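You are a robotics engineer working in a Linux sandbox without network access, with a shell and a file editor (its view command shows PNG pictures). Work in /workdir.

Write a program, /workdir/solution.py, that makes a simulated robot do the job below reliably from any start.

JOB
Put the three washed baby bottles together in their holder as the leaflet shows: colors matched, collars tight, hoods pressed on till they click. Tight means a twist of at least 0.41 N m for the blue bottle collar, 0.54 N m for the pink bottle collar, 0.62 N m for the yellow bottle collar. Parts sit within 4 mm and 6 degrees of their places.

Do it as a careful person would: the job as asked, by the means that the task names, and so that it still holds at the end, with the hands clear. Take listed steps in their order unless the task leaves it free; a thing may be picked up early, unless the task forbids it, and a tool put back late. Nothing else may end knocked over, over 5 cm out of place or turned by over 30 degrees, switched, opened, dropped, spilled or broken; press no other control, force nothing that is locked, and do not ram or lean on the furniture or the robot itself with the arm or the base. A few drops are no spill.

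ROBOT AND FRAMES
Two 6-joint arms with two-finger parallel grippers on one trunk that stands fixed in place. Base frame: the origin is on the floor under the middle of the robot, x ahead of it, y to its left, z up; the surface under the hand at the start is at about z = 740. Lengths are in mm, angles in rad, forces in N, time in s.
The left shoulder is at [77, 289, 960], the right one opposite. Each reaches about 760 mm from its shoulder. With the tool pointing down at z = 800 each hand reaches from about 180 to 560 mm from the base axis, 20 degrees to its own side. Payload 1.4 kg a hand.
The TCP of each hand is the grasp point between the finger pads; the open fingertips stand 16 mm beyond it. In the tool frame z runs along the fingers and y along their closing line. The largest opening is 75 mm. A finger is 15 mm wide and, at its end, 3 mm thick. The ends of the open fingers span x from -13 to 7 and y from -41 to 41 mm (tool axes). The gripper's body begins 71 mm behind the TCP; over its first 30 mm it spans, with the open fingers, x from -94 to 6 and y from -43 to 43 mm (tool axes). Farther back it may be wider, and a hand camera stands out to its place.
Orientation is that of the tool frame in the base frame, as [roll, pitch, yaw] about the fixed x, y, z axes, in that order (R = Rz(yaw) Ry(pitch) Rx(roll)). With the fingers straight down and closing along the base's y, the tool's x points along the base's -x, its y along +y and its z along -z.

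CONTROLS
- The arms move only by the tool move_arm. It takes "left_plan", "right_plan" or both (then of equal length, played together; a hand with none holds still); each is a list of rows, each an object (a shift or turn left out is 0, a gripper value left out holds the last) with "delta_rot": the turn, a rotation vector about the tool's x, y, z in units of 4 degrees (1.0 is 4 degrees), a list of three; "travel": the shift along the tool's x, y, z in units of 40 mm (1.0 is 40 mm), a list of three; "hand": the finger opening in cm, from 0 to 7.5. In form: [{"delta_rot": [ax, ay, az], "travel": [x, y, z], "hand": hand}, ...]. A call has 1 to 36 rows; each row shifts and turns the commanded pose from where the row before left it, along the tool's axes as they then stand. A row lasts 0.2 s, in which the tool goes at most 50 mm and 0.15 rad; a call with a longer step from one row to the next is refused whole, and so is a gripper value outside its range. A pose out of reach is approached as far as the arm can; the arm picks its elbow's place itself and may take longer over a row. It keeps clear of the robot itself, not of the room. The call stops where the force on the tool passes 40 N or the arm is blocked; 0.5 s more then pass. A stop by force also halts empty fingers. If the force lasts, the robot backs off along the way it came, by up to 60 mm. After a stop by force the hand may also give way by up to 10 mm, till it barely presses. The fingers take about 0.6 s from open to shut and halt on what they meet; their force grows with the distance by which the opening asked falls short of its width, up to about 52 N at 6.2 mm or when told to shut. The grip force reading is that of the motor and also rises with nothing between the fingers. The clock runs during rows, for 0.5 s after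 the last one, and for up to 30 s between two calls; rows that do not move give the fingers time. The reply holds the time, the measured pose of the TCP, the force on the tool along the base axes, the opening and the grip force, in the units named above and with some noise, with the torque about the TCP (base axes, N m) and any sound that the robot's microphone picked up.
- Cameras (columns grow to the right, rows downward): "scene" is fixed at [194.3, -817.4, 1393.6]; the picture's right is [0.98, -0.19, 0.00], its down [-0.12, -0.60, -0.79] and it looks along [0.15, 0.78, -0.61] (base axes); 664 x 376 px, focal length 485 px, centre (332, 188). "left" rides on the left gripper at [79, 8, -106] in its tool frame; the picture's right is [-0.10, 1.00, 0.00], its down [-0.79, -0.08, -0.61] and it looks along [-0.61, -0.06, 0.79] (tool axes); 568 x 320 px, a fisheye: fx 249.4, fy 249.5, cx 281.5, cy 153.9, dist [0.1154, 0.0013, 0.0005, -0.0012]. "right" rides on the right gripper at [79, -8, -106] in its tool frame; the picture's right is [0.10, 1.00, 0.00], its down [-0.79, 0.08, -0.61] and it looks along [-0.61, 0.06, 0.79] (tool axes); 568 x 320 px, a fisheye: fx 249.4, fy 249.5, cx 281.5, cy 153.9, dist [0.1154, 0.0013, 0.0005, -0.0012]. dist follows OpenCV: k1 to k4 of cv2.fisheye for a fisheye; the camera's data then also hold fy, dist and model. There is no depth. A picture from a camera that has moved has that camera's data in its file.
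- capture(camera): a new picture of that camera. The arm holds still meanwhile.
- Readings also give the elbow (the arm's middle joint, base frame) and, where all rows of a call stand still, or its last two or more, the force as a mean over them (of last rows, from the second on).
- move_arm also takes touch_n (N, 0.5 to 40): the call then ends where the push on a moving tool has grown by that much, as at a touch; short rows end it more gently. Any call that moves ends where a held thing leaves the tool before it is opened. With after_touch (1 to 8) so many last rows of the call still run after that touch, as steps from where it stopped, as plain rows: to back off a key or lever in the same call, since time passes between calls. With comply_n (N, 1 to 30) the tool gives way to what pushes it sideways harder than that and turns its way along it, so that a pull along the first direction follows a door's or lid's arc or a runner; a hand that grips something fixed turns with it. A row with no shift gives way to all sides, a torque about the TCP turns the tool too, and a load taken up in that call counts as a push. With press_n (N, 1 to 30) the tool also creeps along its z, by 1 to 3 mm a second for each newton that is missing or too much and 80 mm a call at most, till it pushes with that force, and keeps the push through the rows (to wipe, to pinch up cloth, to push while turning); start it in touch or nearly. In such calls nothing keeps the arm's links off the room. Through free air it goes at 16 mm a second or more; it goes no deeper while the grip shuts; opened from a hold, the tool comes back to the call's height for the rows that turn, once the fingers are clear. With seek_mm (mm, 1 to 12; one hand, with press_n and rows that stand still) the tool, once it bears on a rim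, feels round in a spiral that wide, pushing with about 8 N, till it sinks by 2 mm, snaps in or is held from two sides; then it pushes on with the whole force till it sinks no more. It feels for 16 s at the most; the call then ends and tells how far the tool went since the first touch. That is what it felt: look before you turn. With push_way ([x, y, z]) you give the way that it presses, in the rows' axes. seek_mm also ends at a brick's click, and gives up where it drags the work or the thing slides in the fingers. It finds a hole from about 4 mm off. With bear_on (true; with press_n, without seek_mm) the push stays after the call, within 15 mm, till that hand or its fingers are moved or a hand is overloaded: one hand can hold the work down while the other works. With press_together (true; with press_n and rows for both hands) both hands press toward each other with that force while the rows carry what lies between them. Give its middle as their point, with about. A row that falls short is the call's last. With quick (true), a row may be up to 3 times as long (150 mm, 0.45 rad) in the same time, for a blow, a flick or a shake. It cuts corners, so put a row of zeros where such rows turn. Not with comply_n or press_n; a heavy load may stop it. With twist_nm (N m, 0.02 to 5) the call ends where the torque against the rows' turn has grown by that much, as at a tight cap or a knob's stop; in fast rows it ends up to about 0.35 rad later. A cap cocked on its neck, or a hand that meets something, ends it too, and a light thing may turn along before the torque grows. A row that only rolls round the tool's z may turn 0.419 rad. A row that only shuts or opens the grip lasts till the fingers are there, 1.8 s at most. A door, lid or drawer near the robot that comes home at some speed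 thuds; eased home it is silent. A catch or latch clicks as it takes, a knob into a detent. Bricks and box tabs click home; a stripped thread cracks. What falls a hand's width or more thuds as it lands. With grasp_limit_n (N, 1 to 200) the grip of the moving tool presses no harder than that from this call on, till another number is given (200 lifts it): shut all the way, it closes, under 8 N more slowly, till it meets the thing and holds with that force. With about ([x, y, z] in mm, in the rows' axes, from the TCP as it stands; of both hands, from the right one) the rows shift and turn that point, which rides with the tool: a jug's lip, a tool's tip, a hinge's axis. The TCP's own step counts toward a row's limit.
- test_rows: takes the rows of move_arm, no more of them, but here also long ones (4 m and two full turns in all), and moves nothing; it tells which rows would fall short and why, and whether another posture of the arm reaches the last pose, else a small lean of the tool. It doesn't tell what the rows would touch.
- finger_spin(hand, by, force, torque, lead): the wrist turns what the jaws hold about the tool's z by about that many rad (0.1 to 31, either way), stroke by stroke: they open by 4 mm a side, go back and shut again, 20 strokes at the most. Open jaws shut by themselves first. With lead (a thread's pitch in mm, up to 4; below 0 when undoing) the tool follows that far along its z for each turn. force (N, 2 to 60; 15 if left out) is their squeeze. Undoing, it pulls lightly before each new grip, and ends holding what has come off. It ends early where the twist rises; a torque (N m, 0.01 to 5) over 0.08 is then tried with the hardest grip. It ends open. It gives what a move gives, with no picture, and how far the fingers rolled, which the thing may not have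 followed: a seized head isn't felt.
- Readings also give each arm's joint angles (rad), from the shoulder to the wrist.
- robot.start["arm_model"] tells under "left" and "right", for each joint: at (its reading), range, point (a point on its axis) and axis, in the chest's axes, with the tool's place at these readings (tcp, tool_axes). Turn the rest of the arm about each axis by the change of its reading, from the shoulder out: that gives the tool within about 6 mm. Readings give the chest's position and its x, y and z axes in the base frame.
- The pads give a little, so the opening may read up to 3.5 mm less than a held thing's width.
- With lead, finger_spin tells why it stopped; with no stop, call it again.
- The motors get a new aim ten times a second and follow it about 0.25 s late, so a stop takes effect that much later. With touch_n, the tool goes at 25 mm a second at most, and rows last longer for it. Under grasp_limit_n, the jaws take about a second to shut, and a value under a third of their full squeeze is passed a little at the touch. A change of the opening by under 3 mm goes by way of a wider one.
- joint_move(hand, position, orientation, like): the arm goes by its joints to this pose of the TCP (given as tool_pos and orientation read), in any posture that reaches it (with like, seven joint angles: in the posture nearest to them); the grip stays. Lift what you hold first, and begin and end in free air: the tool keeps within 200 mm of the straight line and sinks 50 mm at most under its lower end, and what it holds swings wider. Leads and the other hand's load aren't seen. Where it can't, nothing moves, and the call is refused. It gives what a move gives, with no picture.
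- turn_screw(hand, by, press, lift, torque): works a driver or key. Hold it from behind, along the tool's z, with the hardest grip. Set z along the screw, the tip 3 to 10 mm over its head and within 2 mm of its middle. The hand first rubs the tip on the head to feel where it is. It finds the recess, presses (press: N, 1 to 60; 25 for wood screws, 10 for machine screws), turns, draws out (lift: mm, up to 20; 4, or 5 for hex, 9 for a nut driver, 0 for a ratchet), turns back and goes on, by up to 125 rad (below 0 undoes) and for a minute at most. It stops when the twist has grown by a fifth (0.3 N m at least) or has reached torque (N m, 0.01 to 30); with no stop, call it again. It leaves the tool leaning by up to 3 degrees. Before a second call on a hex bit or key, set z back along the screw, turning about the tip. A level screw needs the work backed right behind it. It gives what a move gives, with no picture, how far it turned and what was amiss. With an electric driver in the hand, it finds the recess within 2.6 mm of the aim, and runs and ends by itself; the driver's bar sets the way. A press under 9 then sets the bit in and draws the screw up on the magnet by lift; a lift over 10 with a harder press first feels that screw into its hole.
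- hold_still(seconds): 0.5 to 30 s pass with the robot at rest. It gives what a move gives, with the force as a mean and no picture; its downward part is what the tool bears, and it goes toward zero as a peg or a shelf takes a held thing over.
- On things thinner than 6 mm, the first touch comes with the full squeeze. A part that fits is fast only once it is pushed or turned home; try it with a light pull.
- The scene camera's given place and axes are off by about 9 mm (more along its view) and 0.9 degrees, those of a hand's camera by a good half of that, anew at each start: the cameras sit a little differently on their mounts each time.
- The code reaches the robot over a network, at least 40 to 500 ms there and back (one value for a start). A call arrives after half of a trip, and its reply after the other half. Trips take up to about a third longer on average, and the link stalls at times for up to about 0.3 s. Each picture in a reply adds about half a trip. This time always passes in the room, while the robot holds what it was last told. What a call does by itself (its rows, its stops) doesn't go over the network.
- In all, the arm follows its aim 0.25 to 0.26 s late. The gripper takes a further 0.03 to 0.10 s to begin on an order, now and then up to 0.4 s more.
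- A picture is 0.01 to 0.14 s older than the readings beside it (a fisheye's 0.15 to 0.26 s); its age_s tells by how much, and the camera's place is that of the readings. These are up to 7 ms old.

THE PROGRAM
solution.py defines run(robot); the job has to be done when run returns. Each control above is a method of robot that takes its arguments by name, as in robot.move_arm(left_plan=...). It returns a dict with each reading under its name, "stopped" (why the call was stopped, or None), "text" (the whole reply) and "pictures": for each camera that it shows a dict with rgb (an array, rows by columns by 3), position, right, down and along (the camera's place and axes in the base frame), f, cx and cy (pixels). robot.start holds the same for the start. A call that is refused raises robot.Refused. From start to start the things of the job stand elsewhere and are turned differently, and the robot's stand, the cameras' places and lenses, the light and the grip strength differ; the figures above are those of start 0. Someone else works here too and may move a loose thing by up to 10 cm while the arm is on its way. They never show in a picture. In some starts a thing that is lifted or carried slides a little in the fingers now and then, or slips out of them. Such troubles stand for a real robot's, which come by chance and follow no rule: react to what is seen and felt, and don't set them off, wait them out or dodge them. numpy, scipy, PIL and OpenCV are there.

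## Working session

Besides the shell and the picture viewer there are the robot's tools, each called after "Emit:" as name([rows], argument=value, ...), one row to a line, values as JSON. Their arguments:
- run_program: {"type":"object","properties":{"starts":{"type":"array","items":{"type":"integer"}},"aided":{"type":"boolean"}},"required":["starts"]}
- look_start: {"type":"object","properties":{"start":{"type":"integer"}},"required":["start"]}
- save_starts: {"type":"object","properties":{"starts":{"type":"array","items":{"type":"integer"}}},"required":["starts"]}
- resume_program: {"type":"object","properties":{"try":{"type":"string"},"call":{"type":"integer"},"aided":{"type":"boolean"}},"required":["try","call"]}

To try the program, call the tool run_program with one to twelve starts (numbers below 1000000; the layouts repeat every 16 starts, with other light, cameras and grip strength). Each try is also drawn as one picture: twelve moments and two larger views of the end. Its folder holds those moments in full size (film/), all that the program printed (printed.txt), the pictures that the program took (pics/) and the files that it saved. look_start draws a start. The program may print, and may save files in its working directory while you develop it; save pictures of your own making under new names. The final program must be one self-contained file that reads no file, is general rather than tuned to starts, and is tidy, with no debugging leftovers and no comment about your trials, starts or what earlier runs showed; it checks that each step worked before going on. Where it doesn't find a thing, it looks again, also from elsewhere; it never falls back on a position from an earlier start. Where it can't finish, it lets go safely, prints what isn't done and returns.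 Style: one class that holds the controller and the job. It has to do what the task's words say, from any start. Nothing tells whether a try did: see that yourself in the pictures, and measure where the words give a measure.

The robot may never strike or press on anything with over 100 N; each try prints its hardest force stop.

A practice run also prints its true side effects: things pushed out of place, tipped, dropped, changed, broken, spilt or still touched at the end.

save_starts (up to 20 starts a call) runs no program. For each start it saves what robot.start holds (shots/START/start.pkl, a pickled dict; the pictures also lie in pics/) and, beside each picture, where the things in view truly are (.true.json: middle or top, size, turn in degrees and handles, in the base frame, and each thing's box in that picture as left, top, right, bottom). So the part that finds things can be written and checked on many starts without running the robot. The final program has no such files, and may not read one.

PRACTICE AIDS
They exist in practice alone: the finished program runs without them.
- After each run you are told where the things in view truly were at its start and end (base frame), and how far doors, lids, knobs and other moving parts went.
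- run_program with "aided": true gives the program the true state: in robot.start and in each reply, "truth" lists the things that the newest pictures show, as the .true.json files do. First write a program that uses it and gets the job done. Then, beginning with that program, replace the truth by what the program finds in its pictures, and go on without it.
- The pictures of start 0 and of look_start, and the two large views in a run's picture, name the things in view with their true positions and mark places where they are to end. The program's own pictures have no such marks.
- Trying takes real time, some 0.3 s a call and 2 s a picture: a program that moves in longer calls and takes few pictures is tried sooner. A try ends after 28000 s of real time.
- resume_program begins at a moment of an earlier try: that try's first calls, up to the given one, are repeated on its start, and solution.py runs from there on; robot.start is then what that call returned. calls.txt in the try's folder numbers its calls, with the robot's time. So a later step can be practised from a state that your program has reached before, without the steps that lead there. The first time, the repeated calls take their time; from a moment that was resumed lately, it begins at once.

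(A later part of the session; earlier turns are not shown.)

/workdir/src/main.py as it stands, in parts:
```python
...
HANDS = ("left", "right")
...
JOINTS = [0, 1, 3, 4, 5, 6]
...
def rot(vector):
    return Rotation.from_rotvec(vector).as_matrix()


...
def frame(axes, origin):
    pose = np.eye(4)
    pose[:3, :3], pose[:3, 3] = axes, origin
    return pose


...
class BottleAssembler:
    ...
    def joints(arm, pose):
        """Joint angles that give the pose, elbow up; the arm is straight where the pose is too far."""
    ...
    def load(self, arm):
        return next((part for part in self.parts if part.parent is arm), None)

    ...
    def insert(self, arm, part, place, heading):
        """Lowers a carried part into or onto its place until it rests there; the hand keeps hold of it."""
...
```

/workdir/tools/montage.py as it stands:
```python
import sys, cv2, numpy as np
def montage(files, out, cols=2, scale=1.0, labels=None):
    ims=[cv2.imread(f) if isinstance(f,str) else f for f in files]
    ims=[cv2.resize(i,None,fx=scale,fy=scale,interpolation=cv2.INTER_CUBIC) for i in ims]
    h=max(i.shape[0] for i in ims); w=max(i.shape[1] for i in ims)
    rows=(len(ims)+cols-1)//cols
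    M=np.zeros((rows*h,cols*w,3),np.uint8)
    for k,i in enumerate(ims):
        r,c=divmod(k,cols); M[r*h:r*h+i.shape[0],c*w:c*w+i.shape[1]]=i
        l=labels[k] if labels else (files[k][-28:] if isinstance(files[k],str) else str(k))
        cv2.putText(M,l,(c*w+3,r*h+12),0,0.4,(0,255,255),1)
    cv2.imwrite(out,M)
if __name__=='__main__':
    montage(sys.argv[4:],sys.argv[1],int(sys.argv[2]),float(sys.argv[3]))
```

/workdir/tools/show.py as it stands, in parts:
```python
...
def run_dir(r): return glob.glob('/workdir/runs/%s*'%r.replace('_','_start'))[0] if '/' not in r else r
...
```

```bash
cd /workdir; export PYTHONWARNINGS=ignore; rm -rf /tmp/src_026; cp -r src /tmp/src_026; python tools/show.py 026_16 0 480 | cut -c1-190
```

```text
30 fetch blue bottle blue cup left 0.50 take -0.52 give -0.46 ease 1.00
  33 reach_for L | bottle 1.34 z740.3 t0.0 err(0.7 -0.6 0.3) t0 o: 
  35 reach_for L | bottle 1.01 z740.3 t0.0 err(0.7 -0.6 0.3) t0 o: 
  38 pick_up L | bottle 1.02 z740.0 t0.0 err(0.8 0.2 0.0) t0 o: 
39 fit_on left blue bottle blue cup -0.61
  41 insert L | bottle 1.04 z797.0 t0.2 err(1.6 -0.6 1.0) t0 | cup 0.94 z739.6 t0.0 err(0.3 0.2 -0.4) t0 || est(0.8 0.3 57.4) true(-0.5 1.0 56.0) o: ni0.8 cu1.0
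  43 insert L | bottle 1.10 z778.1 t0.2 err(1.1 -0.5 0.1) t0 o: ho1.1 ni0.9 cu0.9 cu1.2
  49 insert L | bottle 1.07 z745.4 t0.1 err(0.9 0.5 -0.6) t0 o: ho1.1 cu0.7 cu1.1
  52 withdraw L | bottle 1.25 z746.6 t0.3 err(0.8 -0.4 0.6) t0 o: cu0.9
52 fetch yellow bottle yellow cup right 0.50 take 0.42 give 0.41 ease 1.00
  55 reach_for R | bottle 1.39 z740.3 t0.0 err(0.5 -0.1 0.3) t0 o: ho0.9
  57 reach_for R | bottle 1.05 z740.3 t0.0 err(0.5 -0.1 0.3) t0 o: 
  60 pick_up R | bottle 1.12 z740.9 t0.3 err(0.0 1.0 -0.1) t0 o: 
61 fit_on right yellow bottle yellow cup 0.26
  63 insert R | bottle 1.13 z794.1 t0.5 err(1.1 2.1 1.1) t0 | cup 1.05 z739.7 t0.1 err(-0.9 0.7 -0.3) t0 || est(-1.6 -0.6 54.4) true(-3.5 -2.0 53.0) o: ve1.3 cu1.1
  65 insert R | bottle 1.14 z777.4 t0.5 err(1.0 1.5 1.4) t1 o: ve1.1 cu1.1 cu1.0
  71 insert R | bottle 1.06 z746.4 t0.5 err(0.7 0.8 0.4) t0 o: ve1.2 cu1.1 cu0.9
  74 withdraw R | bottle 1.26 z746.8 t0.2 err(0.3 -0.6 0.8) t0 o: cu1.0
74 fetch pink bottle pink cup left 0.65 take -0.09 give -1.34 ease 0.64
  77 reach_for L | bottle 1.41 z740.1 t0.0 err(1.1 0.6 0.1) t0 o: 
  79 reach_for L | bottle 1.28 z740.1 t0.0 err(1.1 0.6 0.1) t0 o: 
  84 pick_up L | bottle 1.28 z740.0 t0.3 err(0.7 0.8 0.0) t0 o: 
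85 fit_on left pink bottle pink cup -1.34
  87 insert L | bottle 1.05 z792.8 t0.3 err(1.3 1.1 0.8) t1 | cup 0.73 z739.5 t0.1 err(0.0 0.2 -0.5) t0 || est(0.3 0.9 53.2) true(-1.0 0.0 52.0) o: bo1.4 ho1.0 cu1.0
  89 insert L | bottle 1.05 z786.4 t0.7 err(1.2 0.3 1.4) t1 o: bo1.2 ho1.0 cu0.8 cu0.8
  93 insert L | bottle 1.06 z746.0 t0.4 err(0.9 0.5 0.0) t1 o: bo0.9 ho1.0
  96 withdraw L | bottle 1.21 z746.1 t0.7 err(0.9 -0.6 0.1) t0 o: 
96 fetch green vent blue bottle right 0.50 take -0.02 give 0.59 ease 0.66
  100 reach_for R | vent 0.81 z751.9 t0.0 err(-0.6 -0.2 -0.1) t0 o: ve1.2 ni1.0
  102 reach_for R | vent 0.76 z751.9 t0.0 err(-0.6 -0.2 -0.1) t0 o: 
  104 pick_up R | vent 0.73 z751.8 t0.1 err(-0.3 0.0 -0.2) t0 o: 
105 fit_on right green vent blue bottle 0.59
  107 insert R | vent 1.34 z871.3 t0.2 err(-0.1 0.9 0.3) t1 | bottle 1.31 z745.7 t0.2 err(0.3 0.3 -0.3) t0 || est(2.7 1.5 125.6) true(3.0 1.0 125.0) o: ni1.0
  109 insert R | vent 1.23 z797.6 t0.5 err(0.4 0.2 -0.4) t0 o: bo1.3 bo1.2 ni1.0 cu0.8
  113 insert R | vent 1.22 z788.0 t0.7 err(-0.7 -0.3 -1.0) t1 o: bo1.3 bo1.2 ni0.9 cu0.7
  116 withdraw R | vent 1.24 z788.7 t1.4 err(0.7 -0.8 -0.3) t0 o: bo1.3 cu0.7
116 fetch green vent pink bottle right 0.50 take 0.03 give 0.44 ease 0.65
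  118 reach_for R | vent 1.00 z751.8 t0.0 err(0.5 0.1 -0.2) t0 o: ve1.3 bo1.1 cu0.9
  120 reach_for R | vent 0.95 z751.8 t0.0 err(0.5 0.4 -0.2) t0 o: 
  125 pick_up R | vent 1.16 z752.0 t0.4 err(1.2 0.3 0.0) t0 o: 
126 fit_on right green vent pink bottle 0.44
  128 insert R | vent 1.36 z867.9 t0.5 err(0.0 1.0 -0.1) t1 | bottle 1.29 z745.7 t0.2 err(1.2 -0.6 -0.3) t0 || est(-0.2 0.5 122.2) true(1.0 -1.0 122.0) o: bo1.3 ve1.4 cu0.7
  130 insert R | vent 1.20 z796.7 t0.4 err(0.6 0.9 -0.3) t0 o: bo1.2 bo1.3 ve1.3 bo1.3 cu0.8 cu0.9
  136 insert R | vent 1.37 z787.5 t0.2 err(0.9 0.1 -1.5) t1 o: bo1.3 bo1.2 ve1.3 bo1.2 cu0.9 cu0.9
  139 withdraw R | vent 1.31 z787.7 t0.7 err(0.8 0.4 -1.3) t0 o: bo1.3 cu0.9
139 fetch green vent yellow bottle right 0.50 take 0.01 give 0.26 ease 0.64
  141 reach_for R | vent 0.83 z751.8 t0.0 err(0.1 -0.6 -0.2) t0 o: 
  143 reach_for R | vent 0.94 z751.8 t0.0 err(0.2 -0.3 -0.2) t0 o: 
  148 pick_up R | vent 0.91 z752.3 t0.5 err(0.3 0.3 -0.7) t1 o: 
149 fit_on right green vent yellow bottle 0.26
  151 insert R | vent 1.36 z868.2 t0.0 err(0.3 -0.4 0.2) t1 | bottle 1.27 z745.9 t0.2 err(0.1 -0.7 -0.1) t0 || est(1.3 1.5 122.3) true(1.0 1.0 122.0) o: bo1.4 ve1.4 cu0.9
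  153 insert R | vent 1.24 z799.0 t0.0 err(0.6 -0.3 -1.0) t1 o: bo1.3 ve1.4 bo1.2 cu0.8 cu1.0
  159 insert R | vent 1.38 z787.6 t0.6 err(0.7 -0.1 -1.4) t1 o: bo1.3 ve1.3 bo1.3 cu0.8 cu0.9
  162 withdraw R | vent 1.37 z788.2 t0.2 err(0.6 0.1 -0.8) t0 o: bo1.3 cu0.9
162 fetch amber nipple blue bottle right 0.65 take 2.59 give 0.59 ease 1.00
  164 reach_for R | nipple 1.04 z740.2 t0.0 err(-0.1 0.3 0.2) t0 o: 
  166 reach_for R | nipple 1.02 z740.1 t0.0 err(-0.0 0.3 0.1) t0 o: 
  171 pick_up R | nipple 0.98 z741.1 t1.3 err(0.6 1.1 0.1) t0 o: 
172 fit_on right amber nipple blue bottle 0.59
  174 insert R | nipple 1.07 z898.5 t1.3 err(-0.2 0.3 -0.5) t2 | bottle -- z745.9 t0.1 err(0.0 -0.3 -0.1) t0 || est(15.8 13.6 152.7) true(16.0 13.0 153.0) o: ve1.5
  176 insert R | nipple 1.00 z872.4 t0.5 err(0.2 0.2 0.4) t2 o: bo1.2 ve1.4 ve1.3 ni1.0
  182 insert R | nipple 1.03 z853.0 t0.4 err(-0.2 -0.5 -1.0) t1 o: bo1.3 bo1.2 ve1.4 ve1.2 ni0.9 cu0.8
  185 withdraw R | nipple 1.01 z853.5 t0.6 err(0.4 0.0 -0.5) t0 o: bo1.1 ve1.7
185 fetch amber nipple pink bottle right 0.78 take 1.37 give 0.44 ease 0.71
  187 reach_for R | nipple 1.04 z740.2 t0.0 err(1.3 2.5 0.2) t0 o: cu0.6
  189 reach_for R | nipple 1.02 z740.1 t0.0 err(1.3 1.2 0.1) t0 o: 
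193 Trying again: the fingers closed to 32 mm on the nipple.
193 get_clear 
195 fetch amber nipple pink bottle right 0.78 take 1.37 give 0.45 ease 0.71
  197 reach_for R | nipple 1.02 z740.1 t0.0 err(0.7 -1.2 0.1) t0 o: bo1.1 cu1.0
  199 reach_for R | nipple 0.98 z740.1 t0.0 err(1.0 -1.4 0.1) t0 o: 
  204 pick_up R | nipple 0.86 z740.8 t1.1 err(-0.3 -0.9 0.8) t3 o: 
205 fit_on right amber nipple pink bottle 0.44
  207 insert R | nipple 1.15 z863.5 t2.5 err(18.2 4.4 27.5) t1 | bottle -- z745.5 t0.3 err(0.1 1.8 -0.5) t0 || est(114.9 69.4 117.9) true(97.0 67.0 90.0) o: bo-0.0 ve-0.0 ni0.0 cu-0.2
  210 insert R | nipple 1.07 z869.8 t1.9 err(-2.6 -0.8 1.8) t2 o: bo1.2 bo1.0 ve1.1 ve1.2 ve1.3 bo1.0 ni1.0 cu0.8
  216 insert R | nipple 1.05 z854.1 t0.4 err(-2.5 -2.7 0.1) t1 o: bo1.0 bo0.9 ve0.6 ve0.4 ve0.4 bo0.2 ni0.2 cu0.7
  219 withdraw R | nipple 1.14 z852.8 t0.3 err(1.8 1.1 -1.2) t0 o: bo0.8 ve1.1
219 Trying again: the amber nipple does not sit right.
219 get_clear 
221 find_again 
227 fetch amber nipple pink bottle right 0.50 take 0.44 give 0.43 ease 1.00
  229 reach_for R | nipple 0.98 z852.0 t0.8 err(3.2 1.7 -2.0) t0 o: bo0.7 bo1.2 ve1.6 ve1.4 ve1.3 ni1.0 cu0.8
  231 reach_for R | nipple 1.16 z852.5 t0.9 err(2.6 1.5 -1.5) t0 o: 
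  236 pick_up R | nipple 1.19 z853.4 t0.9 err(1.2 0.4 -0.6) t0 o: 
237 fit_on right amber nipple pink bottle 0.43
  239 insert R | nipple 1.11 z867.8 t1.2 err(2.9 1.4 -1.2) t2 | bottle 1.34 z746.1 t0.6 err(0.7 -0.9 0.1) t0 || est(-5.6 -8.2 121.7) true(-8.0 -10.0 123.0) o: bo1.3 ve1.4 ve1.4 bo1.2 ni1.0 c
  241 insert R | nipple 1.16 z863.3 t1.1 err(2.3 1.7 -0.7) t0 o: bo1.3 bo1.3 ve1.4 ve1.3 bo1.3 ni0.9 cu0.8 cu0.9
  247 insert R | nipple 1.19 z860.5 t1.6 err(1.4 1.6 -3.5) t1 o: bo1.3 bo1.3 ve1.4 ve1.3 ve1.2 bo1.1 ni0.9 cu0.8 cu1.1
  249 insert R | nipple 1.15 z861.5 t1.0 err(0.5 0.5 -2.5) t2 o: bo1.3 bo1.2 ve1.3 ve1.5 bo1.2 ni1.0 cu0.8 cu0.9
  255 insert R | nipple 1.18 z860.9 t2.2 err(0.3 1.0 -3.1) t2 o: bo1.2 bo1.3 ve1.5 ve1.2 ve1.2 bo1.2 ni0.9 cu0.7 cu1.1
  257 insert R | nipple 1.14 z862.5 t1.3 err(-0.1 1.4 -1.5) t2 o: bo1.3 bo1.3 ve1.5 ve1.4 ve1.3 bo1.2 ni1.0 cu0.8 cu1.0
262 Trying again: the right hand was stopped: stopped in row 7 (right hand): the force on the tool passed its limit at 40 N (the readings are from after the stop); the commanded pose is now 
262 get_clear 
263 fit_on right amber nipple pink bottle 0.44
  265 insert R | nipple 1.19 z885.0 t2.0 err(0.7 1.5 -1.0) t3 | bottle 1.35 z746.7 t1.9 err(-1.4 -0.9 0.7) t0 || est(11.7 5.0 138.3) true(8.0 2.0 140.0) o: bo1.3 ve1.4 ve1.3 bo1.3 ni0.9 cu0.
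  267 insert R | nipple 1.15 z863.7 t1.1 err(0.4 1.3 -1.3) t2 o: bo1.2 bo1.3 ve1.3 ve1.3 bo1.2 ni1.0 cu0.7 cu1.0
  272 insert R | nipple 1.17 z862.1 t0.4 err(-0.0 0.8 -2.9) t1 o: bo1.3 bo1.3 ve1.6 ve1.3 ve1.2 bo1.2 ni1.0 cu0.8 cu1.0
  274 insert R | nipple 1.14 z864.0 t3.1 err(0.3 0.2 -0.0) t4 o: bo1.2 bo1.3 ve1.6 ve1.4 ve1.2 ni1.0 cu0.8 cu1.0
  280 insert R | nipple 1.17 z862.1 t1.7 err(0.3 0.6 -1.9) t2 o: bo1.3 bo1.3 ve1.4 ve1.3 ni1.0 cu0.8 cu1.0
  282 insert R | nipple 1.14 z863.3 t3.4 err(-0.6 0.4 -0.7) t4 o: bo1.3 bo1.2 ve1.6 ve1.4 ve1.4 ni1.0 cu0.8 cu1.0
  286 insert R | nipple 1.03 z853.5 t4.2 err(0.4 0.6 -0.5) t5 o: bo1.3 bo1.2 ve1.6 ve1.3 ve1.6 bo1.3 ni0.9 cu0.7 cu1.0
  289 withdraw R | nipple 0.93 z854.3 t3.8 err(0.5 -0.6 0.3) t0 o: bo0.8 ve1.2 cu1.0
289 fetch amber nipple yellow bottle right 0.35 take -1.34 give 0.25 ease 0.61
  291 reach_for R | nipple 0.79 z740.2 t0.0 err(0.4 -1.0 0.2) t0 o: 
  293 reach_for R | nipple 0.67 z740.2 t0.0 err(0.4 -1.0 0.2) t0 o: 
  298 pick_up R | nipple 0.62 z740.4 t0.1 err(0.1 -0.7 -0.6) t0 o: 
299 fit_on right amber nipple yellow bottle 0.25
  301 insert R | nipple 1.05 z879.2 t0.2 err(0.7 0.6 0.2) t0 | bottle 1.30 z745.9 t0.1 err(1.3 0.8 -0.1) t0 || est(-13.7 -6.1 133.3) true(-13.0 -6.0 133.0) o: bo1.2 ve1.4 ve1.6 ho1.1 ni1.0 c
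  303 insert R | nipple 1.09 z862.6 t0.3 err(0.5 1.0 0.6) t0 o: bo1.3 ve1.6 ve1.6 bo1.3 ni1.0 cu0.8 cu0.9
  309 insert R | nipple 1.09 z855.7 t0.8 err(0.4 0.7 -0.3) t1 o: bo1.2 ve1.7 ve1.7 bo0.9 ni1.1 cu0.9 cu0.7
  312 withdraw R | nipple -0.11 z855.1 t0.3 err(19.0 6.2 1.1) t0 o: bo0.2 cu0.8
312 Trying again: the amber nipple is not where it was.
312 get_clear 
314 find_again 
320 fetch pink collar pink bottle right 0.50 take 1.04 give 1.04 ease 1.00
  322 reach_for R | collar 0.93 z739.8 t0.0 err(0.1 0.4 -0.2) t0 o: 
  324 reach_for R | collar 0.93 z739.9 t0.0 err(0.1 0.4 -0.1) t0 o: 
  329 pick_up R | collar 0.88 z740.6 t0.3 err(-0.3 0.8 0.6) t0 o: 
330 fit_on right pink collar pink bottle 1.04
  332 insert R | collar 0.86 z906.3 t1.1 err(-0.1 -0.7 0.3) t1 | bottle 1.05 z745.0 t1.0 err(0.3 0.4 -1.0) t0 || est(4.5 -5.2 161.2) true(4.0 -4.0 160.0) o: bo1.0 ve1.7 ni1.0 ni1.1 cu0.9
  334 insert R | collar 0.79 z861.4 t1.1 err(-0.5 -0.2 1.4) t1 o: bo1.1 bo1.2 ve1.6 ni1.0 ni1.1 cu1.0 cu1.0
  340 insert R | collar 0.81 z854.9 t0.7 err(-1.2 0.4 -1.1) t1 o: bo1.1 bo1.1 ni0.7 ni1.1 cu0.9 cu0.9
  342 insert R | collar 0.78 z860.0 t2.0 err(-1.0 0.1 1.0) t2 o: bo1.1 bo1.1 ve1.6 ni0.9 ni1.1 cu1.0 cu0.9
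  348 insert R | collar 0.80 z855.4 t0.2 err(-0.5 -0.9 -0.6) t1 o: bo1.1 bo1.1 ni0.9 ni1.1 cu0.9 cu0.8
  350 insert R | collar 0.78 z859.9 t2.6 err(-0.6 -0.4 0.9) t2 o: bo1.1 bo1.1 ni0.8 ni1.1 cu0.9 cu0.9
  356 insert R | collar 0.78 z850.1 t1.3 err(-0.5 -0.8 0.1) t1 o: bo1.1 bo1.0 ni0.9 ni1.1 cu0.9 cu1.0
  358 insert R | collar 0.80 z854.3 t2.8 err(-0.3 -0.5 1.3) t2 o: bo1.1 bo1.0 ni1.0 ni1.0 ni1.1 cu1.1 cu1.0
  364 insert R | collar 0.81 z856.8 t0.9 err(-0.9 -0.6 0.8) t1 o: bo1.2 bo1.1 ni1.0 ni1.1 cu0.9 cu0.8
  366 insert R | collar 0.81 z852.5 t3.0 err(-0.8 -1.2 2.5) t2 o: bo1.1 bo1.0 ni1.1 ni0.9 ni1.1 cu1.0 cu1.0
  372 insert R | collar 0.77 z850.2 t0.5 err(-0.9 -1.2 -0.8) t1 o: bo1.1 bo1.0 ni1.0 ni0.9 ni1.1 cu1.0 cu0.9
  374 insert R | collar 0.80 z855.8 t2.8 err(-0.7 -0.6 1.8) t2 o: bo1.1 bo1.0 ni0.9 ni1.1 cu0.9 cu0.8
  380 insert R | collar 0.77 z850.6 t1.0 err(-1.1 -1.0 -0.4) t0 o: bo1.1 bo1.0 ni1.0 ni0.9 ni1.0 cu0.9 cu0.8
380 Trying again: the pink collar does not go in.
380 get_clear 
381 fit_on right pink collar pink bottle 1.04
  383 insert R | collar 0.83 z910.6 t1.1 err(-1.1 -0.6 0.6) t0 | bottle 0.99 z745.6 t1.4 err(-0.6 -0.4 -0.4) t0 || est(1.9 3.1 165.1) true(2.0 2.0 164.0) o: bo0.9 ve1.6 ni1.1 ni1.2 cu1.0
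  385 insert R | collar 0.77 z860.7 t1.3 err(-0.3 -1.4 1.7) t0 o: bo1.1 bo1.2 ve1.6 ni1.1 ni1.0 cu1.0 cu1.0
  391 insert R | collar 0.79 z856.5 t1.2 err(-1.0 -0.2 0.5) t1 o: bo1.2 bo1.1 ni0.8 ni1.1 cu0.9 cu1.0
  393 insert R | collar 0.79 z852.8 t3.1 err(-0.8 -1.1 1.8) t2 o: bo1.1 bo0.9 ni0.9 ni1.0 ni1.0 cu1.0 cu0.9
  399 insert R | collar 0.80 z856.6 t1.0 err(-0.4 -1.3 0.6) t1 o: bo1.2 bo1.1 ni0.9 ni1.1 cu0.7 cu0.8
  401 insert R | collar 0.79 z857.2 t2.9 err(-0.7 -1.7 2.2) t2 o: bo1.1 bo1.1 ni0.8 ni1.1 cu0.9 cu0.9
  407 insert R | collar 0.81 z855.9 t0.7 err(-1.5 -1.4 -0.1) t1 o: bo1.2 bo1.1 ve1.6 ni0.8 ni1.1 cu0.8 cu0.9
  409 insert R | collar 0.80 z858.5 t2.4 err(-0.8 -1.2 1.5) t2 o: bo1.1 bo1.1 ni0.8 ni1.1 cu0.9 cu0.9
  415 insert R | collar 0.80 z856.3 t1.1 err(-0.9 -0.7 0.3) t0 o: bo1.1 bo1.1 ni0.8 ni1.1 cu1.1 cu0.8
  417 insert R | collar 0.77 z857.0 t3.7 err(-1.2 -1.6 3.0) t3 o: bo1.1 bo1.0 ni0.9 ni0.9 ni1.1 cu0.2 cu0.6
  423 insert R | collar 0.78 z850.9 t1.8 err(-0.4 -1.4 0.9) t1 o: bo1.1 bo0.9 ni0.8 ni1.1 cu1.0 cu1.0
  425 insert R | collar 0.81 z864.6 t2.5 err(-0.5 -1.5 2.6) t2 o: bo1.1 bo1.1 ve1.6 ni0.9 ni1.0 cu1.1 cu0.8
  431 insert R | collar 0.80 z857.0 t1.6 err(-0.5 -0.1 1.0) t1 o: bo1.1 bo1.1 ve1.6 ni0.8 ni1.0 cu0.9 cu1.0
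431 Trying again: the pink collar does not go in.
431 get_clear 
432 fit_on right pink collar pink bottle -0.01
  434 insert R | collar 0.80 z909.4 t1.5 err(-1.0 0.4 0.4) t1 | bottle 0.94 z746.2 t2.4 err(-0.1 0.2 0.2) t0 || est(5.3 6.1 163.2) true(5.0 4.0 163.0) o: bo1.3 ve1.6 bo1.2 ni1.1 ni1.0 ni1.1
  436 insert R | collar 0.81 z863.2 t2.1 err(-1.3 -0.8 2.2) t2 o: bo1.2 bo1.3 ve1.6 bo1.3 ni1.1 ni0.9 ni1.1 cu0.8 cu1.0 cu0.9
  442 insert R | collar 0.78 z856.6 t1.4 err(-1.1 -0.0 0.6) t1 o: bo1.2 bo1.3 ve1.6 bo1.3 ni1.1 ni0.8 ni1.1 cu0.8 cu1.1 cu0.9
  444 insert R | collar 0.78 z855.7 t3.7 err(-1.0 -0.1 2.7) t3 o: bo1.2 bo1.2 ve1.1 bo1.3 ni1.0 ni1.0 ni1.0 cu0.8 cu1.0 cu0.9
  450 insert R | collar 0.81 z857.2 t1.6 err(-1.2 0.4 1.2) t2 o: bo1.2 bo1.3 ve1.7 bo1.3 ni1.1 ni0.9 ni1.1 cu0.8 cu1.0 cu0.9
  452 insert R | collar 0.78 z855.7 t4.4 err(-1.2 0.6 2.7) t4 o: bo1.2 bo1.2 ve1.3 bo1.3 ni1.1 ni1.1 ni1.1 cu0.8 cu0.9 cu0.9
  458 insert R | collar 0.79 z846.5 t1.7 err(-1.1 -0.2 0.5) t1 o: bo1.3 bo1.3 ve1.5 ve1.3 bo1.3 ni1.1 ni1.1 ni1.1 cu0.8 cu0.9 cu0.9
  461 withdraw R | collar 0.88 z845.9 t1.0 err(-0.3 -0.4 -0.1) t0 o: bo1.1 ni0.9
461 tighten pink collar
461 run_down pink collar
  463 reach_for R | collar 0.94 z846.6 t0.8 err(0.4 -1.5 0.6) t0 o: bo1.3 bo1.0 ni1.1 ni1.1 cu0.9
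  465 reach_for R | collar 0.87 z846.8 t0.9 err(0.3 -1.4 0.8) t0 o: 
  471 run_down R | collar 0.92 z845.2 t0.9 err(0.3 -0.4 0.2) t0 o: bo1.2 ni0.8 cu0.8
  477 run_down R | collar 0.90 z844.2 t1.0 err(0.3 -0.7 0.2) t0 o: bo1.2 ni1.0 cu0.8
```

```bash
cd /workdir; export PYTHONWARNINGS=ignore; cat > tools/calls.py <<'E'
"""calls.py RUN first last : raw calls with the misses of the moves"""
from show import *
d=run_dir(sys.argv[1]); E=pickle.load(open(d+'/events.pkl','rb')); st,L=pickle.load(open(d+'/rec.pkl','rb')); base=min(e['call'] for e in E) if E[0]['call']>40 else 0
np.set_printoptions(precision=1)
M={e['call']:e for e in E if e['tag']=='move'}
for c in range(int(sys.argv[2]),int(sys.argv[3])+1):
    n,k,r,_=L[c-1-base]
    if n=='capture': print(c,'capture'); continue
    for h in HANDS:
        if h+'_plan' in k:
            s='%d %s n%d dt%.1f'%(c,h[0].upper(),len(k[h+'_plan']),r['time_s']-[x[2].get('time_s') for x in L[:c-1-base] if x[2].get('time_s')][-1])
            s+=' p%s F%s w%.0f'%(np.array(r[h+'_tool_pos']),np.round(r[h+'_contact_force']).astype(int),r[h+'_gripper_width'])
            if c in M and h in M[c]: m=M[c][h]; s+=' %s push %s miss%s lead%s q%s'%(M[c]['who'],M[c]['push'],m['miss'],np.round(m['lead']*1000).astype(int),np.array2string(m['q'],precision=2))
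            print(s,(r['stopped'] or '')[:60],' '.join(l for l in r['text'].splitlines() if 'heard' in l or 'short' in l or 'reach' in l)[:100])
E
python tools/calls.py 026_16 170 219; python tools/calls.py 026_16 309 314
```

```text
170 R n1 dt1.0 p[213.2 148.5 778.4] F[2 2 1] w23  
171 capture
172 R n5 dt1.8 p[216.4 152.5 810.5] F[-1  0 -2] w23 pick_up push None miss[ 2.7  3.6 10.7] lead[ -4 -21  40 -41  -8  14] q[ 1.09  0.9   1.25  0.94  0.89 -1.46]  
173 R n31 dt6.9 p[511.2   7.8 938.6] F[-4 -3 -1] w23 travel push None miss[14.8 13.3 18.3] lead[-11 -42 143 -71  -1  19] q[0.59 0.61 1.3  0.52 1.55 0.02]  
174 capture
175 R n8 dt2.6 p[506.   -0.1 912. ] F[4 2 1] w23 insert push None miss[10.4  5.2  9.2] lead[ -8 -20  70 -45  -7  17] q[0.58 0.61 1.41 0.43 1.55 0.02]  
176 capture
177 R n6 dt2.2 p[500.    2.1 904.1] F[6 3 0] w23 settle push None miss[5.2 5.3 1.7] lead[  0 -33  52 -34  -6  17] q[0.59 0.61 1.44 0.42 1.54 0.02]  
178 R n4 dt1.3 p[499.   -1.6 910.8] F[4 3 1] w23 settle push None miss[3.1 3.3 8.3] lead[ -7 -20  34 -24  -8  17] q[0.59 0.58 1.46 0.4  1.55 0.02]  
179 R n5 dt1.6 p[496.5  -3.9 903.5] F[0 0 1] w23 settle push None miss[0.3 1.4 1.3] lead[ -9  13  19 -17  -8  15] q[0.59 0.58 1.49 0.39 1.55 0.02]  
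180 R n6 dt1.8 p[494.   -6.5 893. ] F[-1  1  2] w23 insert push 0 miss[-2.3 -1.   1.9] lead[ -9  25   9 -18  -8  15] q[0.58 0.58 1.52 0.35 1.55 0.02]  
181 R n7 dt1.9 p[493.3  -6.7 891.6] F[3 2 6] w23 insert push 4 miss[-0.7 -0.3 -2. ] lead[-7 28 -3 -7 -1 10] q[0.58 0.58 1.54 0.34 1.54 0.03]  
182 capture
183 R n4 dt2.2 p[492.1  -5.  893.2] F[ 2  2 -1] w50  
184 R n5 dt1.6 p[496.7  -3.4 923.1] F[ 1  0 -3] w50 withdraw push None miss[ 3.8  2.3 -1.9] lead[ -3 -27  17  -8  -1  12] q[0.59 0.57 1.41 0.48 1.54 0.01]  
185 capture
186 R n26 dt6.9 p[582.7 -32.2 786.4] F[14  4 -3] w50 travel push None miss[-11.8   0.3 -27.5] lead[ -3 -10  -8  -4 -18  21] q[ 0.34  1.17  0.89  0.62  0.91 -0.88]  
187 capture
188 R n10 dt2.9 p[590.7 -30.4 779.8] F[2 0 2] w50 reach_for push None miss[-4.7 -1.3 12.7] lead[ -6  49 -76  10 -20  26] q[ 0.34  1.15  0.97  0.48  0.9  -0.86]  
189 capture
190 R n6 dt1.8 p[585.5 -35.1 765.5] F[-5 -1  2] w50 settle push None miss[-10.1  -3.9  -0.5] lead[ -7  50 -76  30 -20  21] q[ 0.34  1.17  0.99  0.48  0.9  -0.86]  
191 R n5 dt1.6 p[584.8 -35.5 763.4] F[-10  -4   4] w50 settle push None miss[-10.9  -4.3  -2.4] lead[ -6  32 -41   3 -14  23] q[ 0.33  1.2   0.93  0.54  0.9  -0.86]  
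192 R n5 dt1.6 p[592.3 -33.5 763. ] F[-8 -2  4] w50 settle push None miss[-3.1 -2.1 -3. ] lead[ -4  24 -31  -5  -9  22] q[ 0.33  1.21  0.91  0.51  0.89 -0.86]  
193 R n1 dt1.0 p[596.5 -31.6 763.9] F[ 0 -1  2] w32  
194 R n4 dt1.6 p[599.5 -30.6 765.1] F[7 2 1] w50  
195 R n8 dt2.1 p[601.8 -29.3 803.6] F[-3  0 -2] w50 get_clear push None miss[  2.2   0.9 -12.5] lead[ -3 -47  35  -8  -4  22] q[ 0.33  1.19  0.81  0.63  0.89 -0.88]  
196 R n9 dt3.2 p[595.3 -26.  807. ] F[3 0 0] w50 travel push None miss[ 0.7  2.8 -9.7] lead[ -2 -18  22  -7  -8  22] q[ 0.34  1.17  0.82  0.64  0.9  -0.86]  
197 capture
198 R n8 dt2.5 p[590.8 -30.9 765.7] F[1 0 2] w50 reach_for push None miss[-6.9 -3.1 -1.4] lead[ -5  33 -76  16 -12  22] q[ 0.34  1.2   0.94  0.49  0.9  -0.85]  
199 capture
200 R n4 dt1.5 p[589.1 -31.2 762.5] F[-9 -3  4] w50 settle push None miss[-9.3 -3.3 -4.7] lead[ -5  37 -60  25 -10  23] q[ 0.34  1.21  0.92  0.52  0.9  -0.86]  
201 R n5 dt1.6 p[589.5 -30.4 762.9] F[-1 -2  6] w50 settle push None miss[-8.7 -3.  -4.2] lead[ -6  21 -22  -5  -9  22] q[ 0.34  1.24  0.86  0.57  0.9  -0.86]  
202 R n5 dt1.5 p[597.8 -29.3 765.4] F[-6  0  3] w50 settle push None miss[-0.6 -0.7 -2.1] lead[ -3  18 -26  -5  -2  19] q[ 0.34  1.24  0.85  0.53  0.89 -0.85]  
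203 R n1 dt1.2 p[603.1 -28.7 767. ] F[2 0 4] w26  
204 capture
205 R n5 dt1.8 p[605.5 -28.2 783.2] F[-5 -2  0] w26 pick_up push None miss[ 1.8  0.3 -5.2] lead[ -2 -26   8   1  -3  24] q[ 0.33  1.24  0.79  0.58  0.89 -0.86]  
206 R n26 dt1.7 p[613.7 -27.5 889.9] F[-6 -3  1] w26 travel push None miss[118.7  67.2 -16. ] lead[ 110 -982 1663 -989  651  895] q[ 0.33  1.29  0.27  1.03  0.9  -0.86]  right hand out of reach, approached as far as the arm can: row 5 (row 5: the arm is stretched; short
207 capture
208 R n36 dt1.6 p[613.  -25.5 890.7] F[1 0 0] w26  right hand out of reach, approached as far as the arm can: row 1 (row 1: the arm is stretched; short
209 R n19 dt4.4 p[496.7 -98.2 896.9] F[4 2 0] w26 insert push None miss[ 1.4 -7.8  7.2] lead[  39  -20   52 -119   56   50] q[ 0.4   0.36  1.9   0.08  1.47 -0.04]  
210 capture
211 R n5 dt2.3 p[ 491.7 -104.5  892.5] F[5 1 1] w26 settle push None miss[ -3.7 -12.4   3.2] lead[ 28  -7  33 -67  39  35] q[ 0.4   0.35  1.94  0.07  1.5  -0.02]  
212 R n5 dt1.6 p[494.5 -99.3 892.7] F[5 2 2] w26 settle push None miss[-0.5 -7.1  4. ] lead[ 20  21  14 -24  26  24] q[ 0.41  0.35  1.97 -0.    1.52 -0.  ]  
213 R n4 dt1.3 p[493.9 -93.8 891.1] F[-3 -2  2] w26 settle push None miss[-1.2 -1.8  2.3] lead[ 10  22  -6 -27  13  12] q[0.43 0.36 1.96 0.   1.54 0.02]  
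214 R n6 dt1.8 p[497.5 -92.  890.3] F[0 0 5] w26 insert push 0 miss[ 2.7  0.1 11.8] lead[12 50 -1 -6 13 10] q[ 0.43  0.36  1.99 -0.07  1.54  0.02]  
215 R n7 dt2.0 p[489.6 -96.5 879.8] F[1 0 5] w26 insert push 4 miss[ -8.5  -3.9 -10.2] lead[ 14  47 -20 -20  16  11] q[ 0.43  0.36  2.01 -0.06  1.54  0.02]  
216 capture
217 R n4 dt2.9 p[486.1 -99.5 877.7] F[ 2  2 -1] w50  
218 R n6 dt1.8 p[488.9 -99.3 915.1] F[ 0  0 -2] w50 withdraw push None miss[ 2.2  0.2 -8.8] lead[  8 -34  14 -14  10   6] q[0.42 0.32 1.87 0.18 1.53 0.01]  
219 capture
309 capture
310 R n4 dt2.3 p[ 515.1 -175.3  880.3] F[-2 -1  1] w50  
311 R n6 dt1.8 p[ 520.7 -173.4  915.1] F[ 0 -1 -3] w50 withdraw push None miss[ 5.3  1.8 -7.5] lead[  2 -28  -8  24   0   0] q[0.26 0.63 1.25 0.87 1.56 0.02]  
312 capture
313 R n4 dt1.8 p[ 523.  -173.3  915. ] F[-1 -1  0] w50  
314 R n4 dt1.4 p[ 526.3 -173.4  929. ] F[-9 -2 -3] w50 get_clear push None miss[ 3.2  0.6 -1.2] lead[  2 -12 -10  19  -2  -1] q[0.26 0.63 1.2  0.9  1.56 0.02]  
```

```bash
cd /workdir; export PYTHONWARNINGS=ignore; cat > /tmp/t4.py <<'E'
import sys; sys.path.insert(0,'/workdir/tools')
from show import *
d=run_dir('026_16'); st,L=pickle.load(open(d+'/rec.pkl','rb'))
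a=pickle.load(open(d+'/state162.pkl','rb')); arm=a.arms['right']
print(arm.bias*1000, arm.limits)
print(L[172][2]['text']); print(L[205][2]['text'])
aim=arm.aim.copy()
np.set_printoptions(precision=3)
for c in range(163,192):
    n,k,r,_=L[c-1]
    if n!='move_arm': continue
    Q=[]
    for row in k.get('right_plan',[]):
        aim=aim@frame(rot(np.radians(np.array(row.get('delta_rot',[0,0,0]))*4)),np.array(row.get('travel',[0,0,0]))*40); Q.append(a.joints(arm,aim))
    P=frame(Rotation.from_euler('xyz',r['right_orientation']).as_matrix(),r['right_tool_pos'])
    print(c,'cmd',Q[-1],'read',a.joints(arm,P),'J',np.array(r['right_joint angles'])[JOINTS],'d',np.round((aim-P)[:3,3],0))
    if c in (163,173): print(np.array(Q))
E
python /tmp/t4.py
```

```text
[ 1.04 -2.74 -5.29  4.9   1.94  2.97] [[-2.58  3.02]
 [-1.54  2.06]
 [ 0.03  3.05]
 [-1.54  1.54]
 [ 0.03  3.11]
 [-2.06  2.06]]
time_s: 309.6
left_tool_pos: [284.6, 423.5, 1003.2]
left_orientation: [3.135, 0.335, -2.81]
left_contact_force: [-0.1, 0.5, 0.4]
left_mean force: [0.63, -0.08, 0.09]
left_moment: [-0.03, 0.01, -0.03]
left_gripper_width: 69.8
left_finger_force: 0.1
left_joint angles: [-0.508, -0.197, 0.0, 1.904, 1.103, 1.52, -0.166]
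left_elbow: [32.0, 284.9, 1219.2]
right_tool_pos: [511.2, 7.8, 938.6]
right_orientation: [3.108, 0.709, -2.571]
right_contact_force: [-4.4, -2.7, -0.7]
right_mean force: [-4.4, -2.76, -1.0]
right_moment: [0.04, -0.04, 0.06]
right_gripper_width: 22.9
right_finger_force: 52.3
right_joint angles: [0.592, 0.614, 0.0, 1.302, 0.517, 1.55, 0.016]
right_elbow: [203.0, -204.0, 1176.0]
right joints allow a turn about the tool's z of: [2.094, -2.094]
chest position: [-0.0, -0.0, 960.1]
chest axes: [[1.0, 0.0, 0.0], [0.0, 1.0, 0.0], [0.0, 0.0, 1.0]]
time_s: 359.3
left_tool_pos: [284.3, 423.6, 1003.5]
left_orientation: [3.133, 0.333, -2.808]
left_contact_force: [0.3, 0.7, 0.1]
left_moment: [0.0, -0.06, -0.02]
left_gripper_width: 69.8
left_finger_force: 0.0
left_joint angles: [-0.508, -0.197, 0.0, 1.904, 1.105, 1.522, -0.166]
left_elbow: [32.0, 284.9, 1219.2]
right_tool_pos: [613.7, -27.5, 889.9]
right_orientation: [-3.058, 0.839, -1.714]
right_contact_force: [-6.0, -2.9, 0.8]
right_moment: [0.12, -0.12, 0.04]
right_gripper_width: 26.0
right_finger_force: 51.6
right_joint angles: [0.332, 1.262, 0.0, 0.328, 0.997, 0.901, -0.859]
right_elbow: [317.2, -211.9, 1040.0]
right hand out of reach, approached as far as the arm can: row 5 (row 5: the arm is stretched; short by 7.0 mm and 0.0 rad)
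right joints allow a turn about the tool's z of: [0.0, -1.047]
chest position: [-0.0, -0.0, 960.1]
chest axes: [[1.0, 0.0, 0.0], [0.0, 1.0, 0.0], [0.0, 0.0, 1.0]]
163 cmd [ 1.101  0.86   1.316  0.869  0.886 -1.457] read [ 1.098  0.841  1.309  0.88   0.893 -1.452] J [ 1.098  0.843  1.306  0.883  0.894 -1.454] d [ -4.  -1. -10.]
[[ 0.262  0.394  1.724  0.458  1.558  0.013]
 [ 0.262  0.379  1.693  0.503  1.558  0.013]
 [ 0.262  0.379  1.693  0.503  1.558  0.013]
 [ 0.298  0.408  1.716  0.475  1.516 -0.043]
 [ 0.331  0.411  1.696  0.475  1.48  -0.097]
 [ 0.364  0.414  1.692  0.475  1.444 -0.15 ]
 [ 0.397  0.417  1.689  0.475  1.408 -0.204]
 [ 0.43   0.42   1.687  0.475  1.373 -0.258]
 [ 0.463  0.428  1.675  0.501  1.337 -0.313]
 [ 0.496  0.435  1.664  0.511  1.302 -0.368]
 [ 0.529  0.458  1.698  0.466  1.268 -0.423]
 [ 0.562  0.468  1.666  0.497  1.234 -0.48 ]
 [ 0.596  0.479  1.649  0.516  1.201 -0.537]
 [ 0.63   0.491  1.63   0.539  1.168 -0.595]
 [ 0.664  0.504  1.608  0.565  1.137 -0.654]
 [ 0.698  0.519  1.584  0.594  1.107 -0.714]
 [ 0.733  0.535  1.558  0.626  1.078 -0.776]
 [ 0.768  0.553  1.529  0.661  1.051 -0.839]
 [ 0.803  0.572  1.498  0.7    1.025 -0.903]
 [ 0.839  0.592  1.464  0.741  1.    -0.968]
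 [ 0.875  0.614  1.427  0.786  0.978 -1.034]
 [ 0.912  0.638  1.387  0.835  0.957 -1.102]
 [ 0.949  0.663  1.345  0.886  0.939 -1.171]
 [ 0.986  0.69   1.299  0.94   0.922 -1.241]
 [ 1.024  0.719  1.25   0.997  0.908 -1.312]
 [ 1.062  0.75   1.197  1.058  0.895 -1.384]
 [ 1.1    0.783  1.14   1.121  0.886 -1.457]
 [ 1.1    0.796  1.207  1.044  0.886 -1.457]
 [ 1.101  0.835  1.287  0.924  0.886 -1.457]
 [ 1.101  0.86   1.316  0.869  0.886 -1.457]
 [ 1.101  0.86   1.316  0.869  0.886 -1.457]
 [ 1.101  0.86   1.316  0.869  0.886 -1.457]
 [ 1.101  0.86   1.316  0.869  0.886 -1.457]
 [ 1.101  0.86   1.316  0.869  0.886 -1.457]]
165 cmd [ 1.103  0.962  1.363  0.727  0.886 -1.457] read [ 1.1    0.897  1.339  0.803  0.892 -1.453] J [ 1.101  0.897  1.339  0.803  0.894 -1.452] d [ -4.  -2. -34.]
167 cmd [ 1.09   0.998  1.337  0.696  0.886 -1.457] read [ 1.094  0.92   1.342  0.794  0.892 -1.456] J [ 1.094  0.92   1.34   0.796  0.894 -1.457] d [  5.   8. -32.]
168 cmd [ 1.089  1.014  1.359  0.665  0.886 -1.457] read [ 1.094  0.922  1.339  0.797  0.892 -1.458] J [ 1.094  0.92   1.34   0.796  0.894 -1.457] d [  4.   4. -44.]
169 cmd [ 1.087  1.03   1.374  0.637  0.886 -1.444] read [ 1.093  0.919  1.346  0.798  0.893 -1.456] J [ 1.093  0.922  1.344  0.801  0.892 -1.457] d [  3.   3. -54.]
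170 cmd [ 1.087  1.03   1.374  0.637  0.886 -1.444] read [ 1.093  0.92   1.347  0.801  0.892 -1.458] J [ 1.093  0.92   1.346  0.803  0.89  -1.459] d [  3.   4. -53.]
172 cmd [ 1.087  0.947  1.314  0.755  0.886 -1.444] read [ 1.09   0.9    1.245  0.939  0.892 -1.461] J [ 1.091  0.899  1.246  0.937  0.892 -1.461] d [  6.  10. -35.]
173 cmd [0.581 0.639 1.473 0.304 1.552 0.037] read [0.591 0.614 1.301 0.517 1.551 0.016] J [0.592 0.614 1.302 0.517 1.55  0.016] d [  2.  -5. -50.]
[[ 1.087  0.947  1.314  0.755  0.886 -1.444]
 [ 1.087  0.927  1.244  0.846  0.886 -1.444]
 [ 1.087  0.89   1.177  0.951  0.886 -1.444]
 [ 1.086  0.868  1.084  1.065  0.886 -1.444]
 [ 1.086  0.864  1.035  1.118  0.886 -1.444]
 [ 1.055  0.833  1.108  1.029  0.886 -1.362]
 [ 1.028  0.804  1.159  0.955  0.912 -1.279]
 [ 1.     0.776  1.208  0.883  0.923 -1.197]
 [ 0.972  0.751  1.254  0.814  0.938 -1.115]
 [ 0.945  0.728  1.296  0.748  0.956 -1.035]
 [ 0.919  0.707  1.335  0.685  0.977 -0.956]
 [ 0.893  0.688  1.371  0.625  1.001 -0.878]
 [ 0.868  0.671  1.403  0.57   1.028 -0.802]
 [ 0.844  0.655  1.432  0.519  1.058 -0.728]
 [ 0.82   0.642  1.457  0.472  1.09  -0.656]
 [ 0.797  0.631  1.48   0.429  1.124 -0.586]
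 [ 0.774  0.622  1.499  0.391  1.161 -0.518]
 [ 0.751  0.615  1.514  0.357  1.2   -0.452]
 [ 0.729  0.609  1.527  0.328  1.24  -0.387]
 [ 0.708  0.606  1.536  0.303  1.282 -0.323]
 [ 0.686  0.604  1.542  0.282  1.325 -0.261]
 [ 0.665  0.604  1.545  0.266  1.369 -0.2  ]
 [ 0.644  0.638  1.545  0.253  1.414 -0.14 ]
 [ 0.623  0.609  1.492  0.304  1.46  -0.08 ]
 [ 0.602  0.637  1.482  0.304  1.506 -0.021]
 [ 0.581  0.639  1.473  0.304  1.552  0.037]
 [ 0.581  0.639  1.473  0.304  1.552  0.037]
 [ 0.581  0.639  1.473  0.304  1.552  0.037]
 [ 0.581  0.639  1.473  0.304  1.552  0.037]
 [ 0.581  0.639  1.473  0.304  1.552  0.037]
 [ 0.581  0.639  1.473  0.304  1.552  0.037]]
175 cmd [0.576 0.655 1.549 0.218 1.54  0.039] read [0.583 0.608 1.411 0.43  1.546 0.019] J [0.583 0.609 1.408 0.431 1.548 0.019] d [  2.  -1. -49.]
177 cmd [0.593 0.628 1.583 0.199 1.54  0.039] read [0.592 0.609 1.435 0.416 1.545 0.019] J [0.592 0.607 1.436 0.415 1.545 0.021] d [ -0.   3. -37.]
178 cmd [0.582 0.605 1.611 0.183 1.54  0.039] read [0.588 0.579 1.464 0.4   1.546 0.019] J [0.588 0.579 1.463 0.401 1.546 0.021] d [  2.  -0. -40.]
179 cmd [0.579 0.639 1.625 0.175 1.54  0.039] read [0.587 0.58  1.487 0.385 1.546 0.021] J [0.586 0.581 1.485 0.387 1.545 0.019] d [  0.  -3. -54.]
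180 cmd [0.577 0.654 1.652 0.141 1.54  0.039] read [0.585 0.582 1.525 0.352 1.546 0.02 ] J [0.585 0.581 1.525 0.351 1.545 0.021] d [  1.  -3. -56.]
181 cmd [0.577 0.679 1.67  0.188 1.542 0.038] read [0.583 0.579 1.536 0.341 1.539 0.026] J [0.583 0.579 1.536 0.34  1.539 0.026] d [-15. -14. -78.]
183 cmd [0.584 0.626 1.654 0.148 1.541 0.029] read [0.588 0.575 1.538 0.34  1.54  0.019] J [0.588 0.576 1.536 0.34  1.539 0.019] d [  1.  -1. -44.]
184 cmd [0.584 0.582 1.567 0.265 1.541 0.029] read [0.586 0.573 1.413 0.478 1.54  0.013] J [0.586 0.572 1.414 0.478 1.539 0.012] d [  2.   1. -35.]
186 cmd [ 0.341  1.182  1.005  0.419  0.89  -0.855] read [ 0.344  1.17   0.889  0.624  0.906 -0.878] J [ 0.344  1.168  0.892  0.621  0.908 -0.876] d [  5.   4. -26.]
188 cmd [ 0.336  1.25   1.023  0.305  0.885 -0.827] read [ 0.34   1.153  0.974  0.483  0.903 -0.857] J [ 0.34   1.155  0.97   0.487  0.904 -0.859] d [  0.   1. -54.]
190 cmd [ 0.329  1.294  0.994  0.335  0.883 -0.831] read [ 0.335  1.171  0.989  0.479  0.902 -0.855] J [ 0.335  1.171  0.986  0.482  0.902 -0.855] d [  0.  -0. -58.]
191 cmd [ 0.328  1.32   0.95   0.361  0.884 -0.832] read [ 0.334  1.2    0.931  0.536  0.895 -0.858] J [ 0.333  1.199  0.934  0.536  0.895 -0.857] d [  3.   0. -59.]
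```

```bash
cd /workdir; export PYTHONWARNINGS=ignore; cat > /tmp/t4.py <<'E'
import sys; sys.path.insert(0,'/workdir/tools')
from show import *
import re,collections
for r in '16 18 20 22 24 31'.split():
    d=run_dir('026_'+r); st,L=pickle.load(open(d+'/rec.pkl','rb'))
    C=collections.defaultdict(list)
    for i,(n,k,rep,_) in enumerate(L):
        if n=='capture': continue
        for l in rep['text'].splitlines():
            if not re.match(r'(time_s|left_|right_|chest|(left|right) joints allow)',l): C[re.sub(r'[-\d.]+','#',l)[:230]].append(i+1)
    print(r)
    for k,v in C.items(): print('   ',len(v),v[:8],k)
    print(set(k for x in L if x[0]=='move_arm' for k in x[2])-set(L[0][2]))
E
python /tmp/t4.py
```

```text
16
    4 [165, 167, 168, 169] right hand out of reach, approached as far as the arm can: row # (row #: the arm would meet the robot's body; short by # mm and # rad)
    2 [206, 208] right hand out of reach, approached as far as the arm can: row # (row #: the arm is stretched; short by # mm and # rad)
    557 [262, 263, 264, 266, 268, 269, 270, 271] stops so far: #, the hardest at # N
    1 [262] stopped in row # (right hand): the force on the tool passed its limit at # N (the readings are from after the stop); the commanded pose is now the measured one
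    1 [826] stopped in row # (right hand): the arm was blocked; the commanded pose is now the measured one
    1 [841] heard: snap
    5 [877, 892, 907, 922, 982] stopped in row # (left hand): the arm was blocked; the commanded pose is now the measured one
    1 [986] stopped in row # (left hand): the arm was blocked (hand on something outside); the commanded pose is now the measured one
{'stopped in row 7 (right hand)', 'right hand out of reach, approached as far as the arm can', 'stopped in row 7 (left hand)', 'heard', 'stopped in row 26 (left hand)', 'stops so far', 'stopped in row 4 (right hand)', 'stopped in row 6 (left hand)'}
18
    128 [336, 337, 338, 339, 341, 343, 344, 345] stops so far: #
    15 [336, 347, 358, 369, 380, 391, 402, 413] stopped in row # (right hand): the arm was blocked; the commanded pose is now the measured one
{'stopped in row 16 (right hand)', 'stopped in row 15 (right hand)', 'stopped in row 14 (right hand)', 'stopped in row 18 (right hand)', 'stopped in row 12 (right hand)', 'stopped in row 17 (right hand)', 'stops so far', 'stopped in row 13 (right hand)'}
20
    3 [625, 649, 706] heard: snap
    5 [810, 811, 812, 814, 815] stops so far: #, the hardest at # N
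    1 [810] stopped in row # (left hand): the force on the tool passed its limit at # N (the readings are from after the stop); the commanded pose is now the measured one
{'stopped in row 14 (left hand)', 'heard', 'stops so far'}
22
    20 [689, 690, 691, 692, 694, 696, 697, 698] stops so far: #
    3 [689, 700, 709] stopped in row # (left hand): the arm was blocked; the commanded pose is now the measured one
{'stopped in row 11 (left hand)', 'stops so far'}
24
    19 [1227, 1228, 1229, 1231, 1233, 1234, 1235, 1236] stops so far: #
    2 [1227, 1241] stopped in row # (right hand): the arm was blocked; the commanded pose is now the measured one
{'stopped in row 7 (right hand)', 'stops so far', 'stopped in row 4 (right hand)'}
31
    47 [618, 619, 620, 621, 623, 625, 626, 627] stops so far: #
    6 [618, 629, 640, 649, 660, 671] stopped in row # (right hand): the arm was blocked; the commanded pose is now the measured one
{'stopped in row 14 (right hand)', 'stops so far', 'stopped in row 15 (right hand)'}
```

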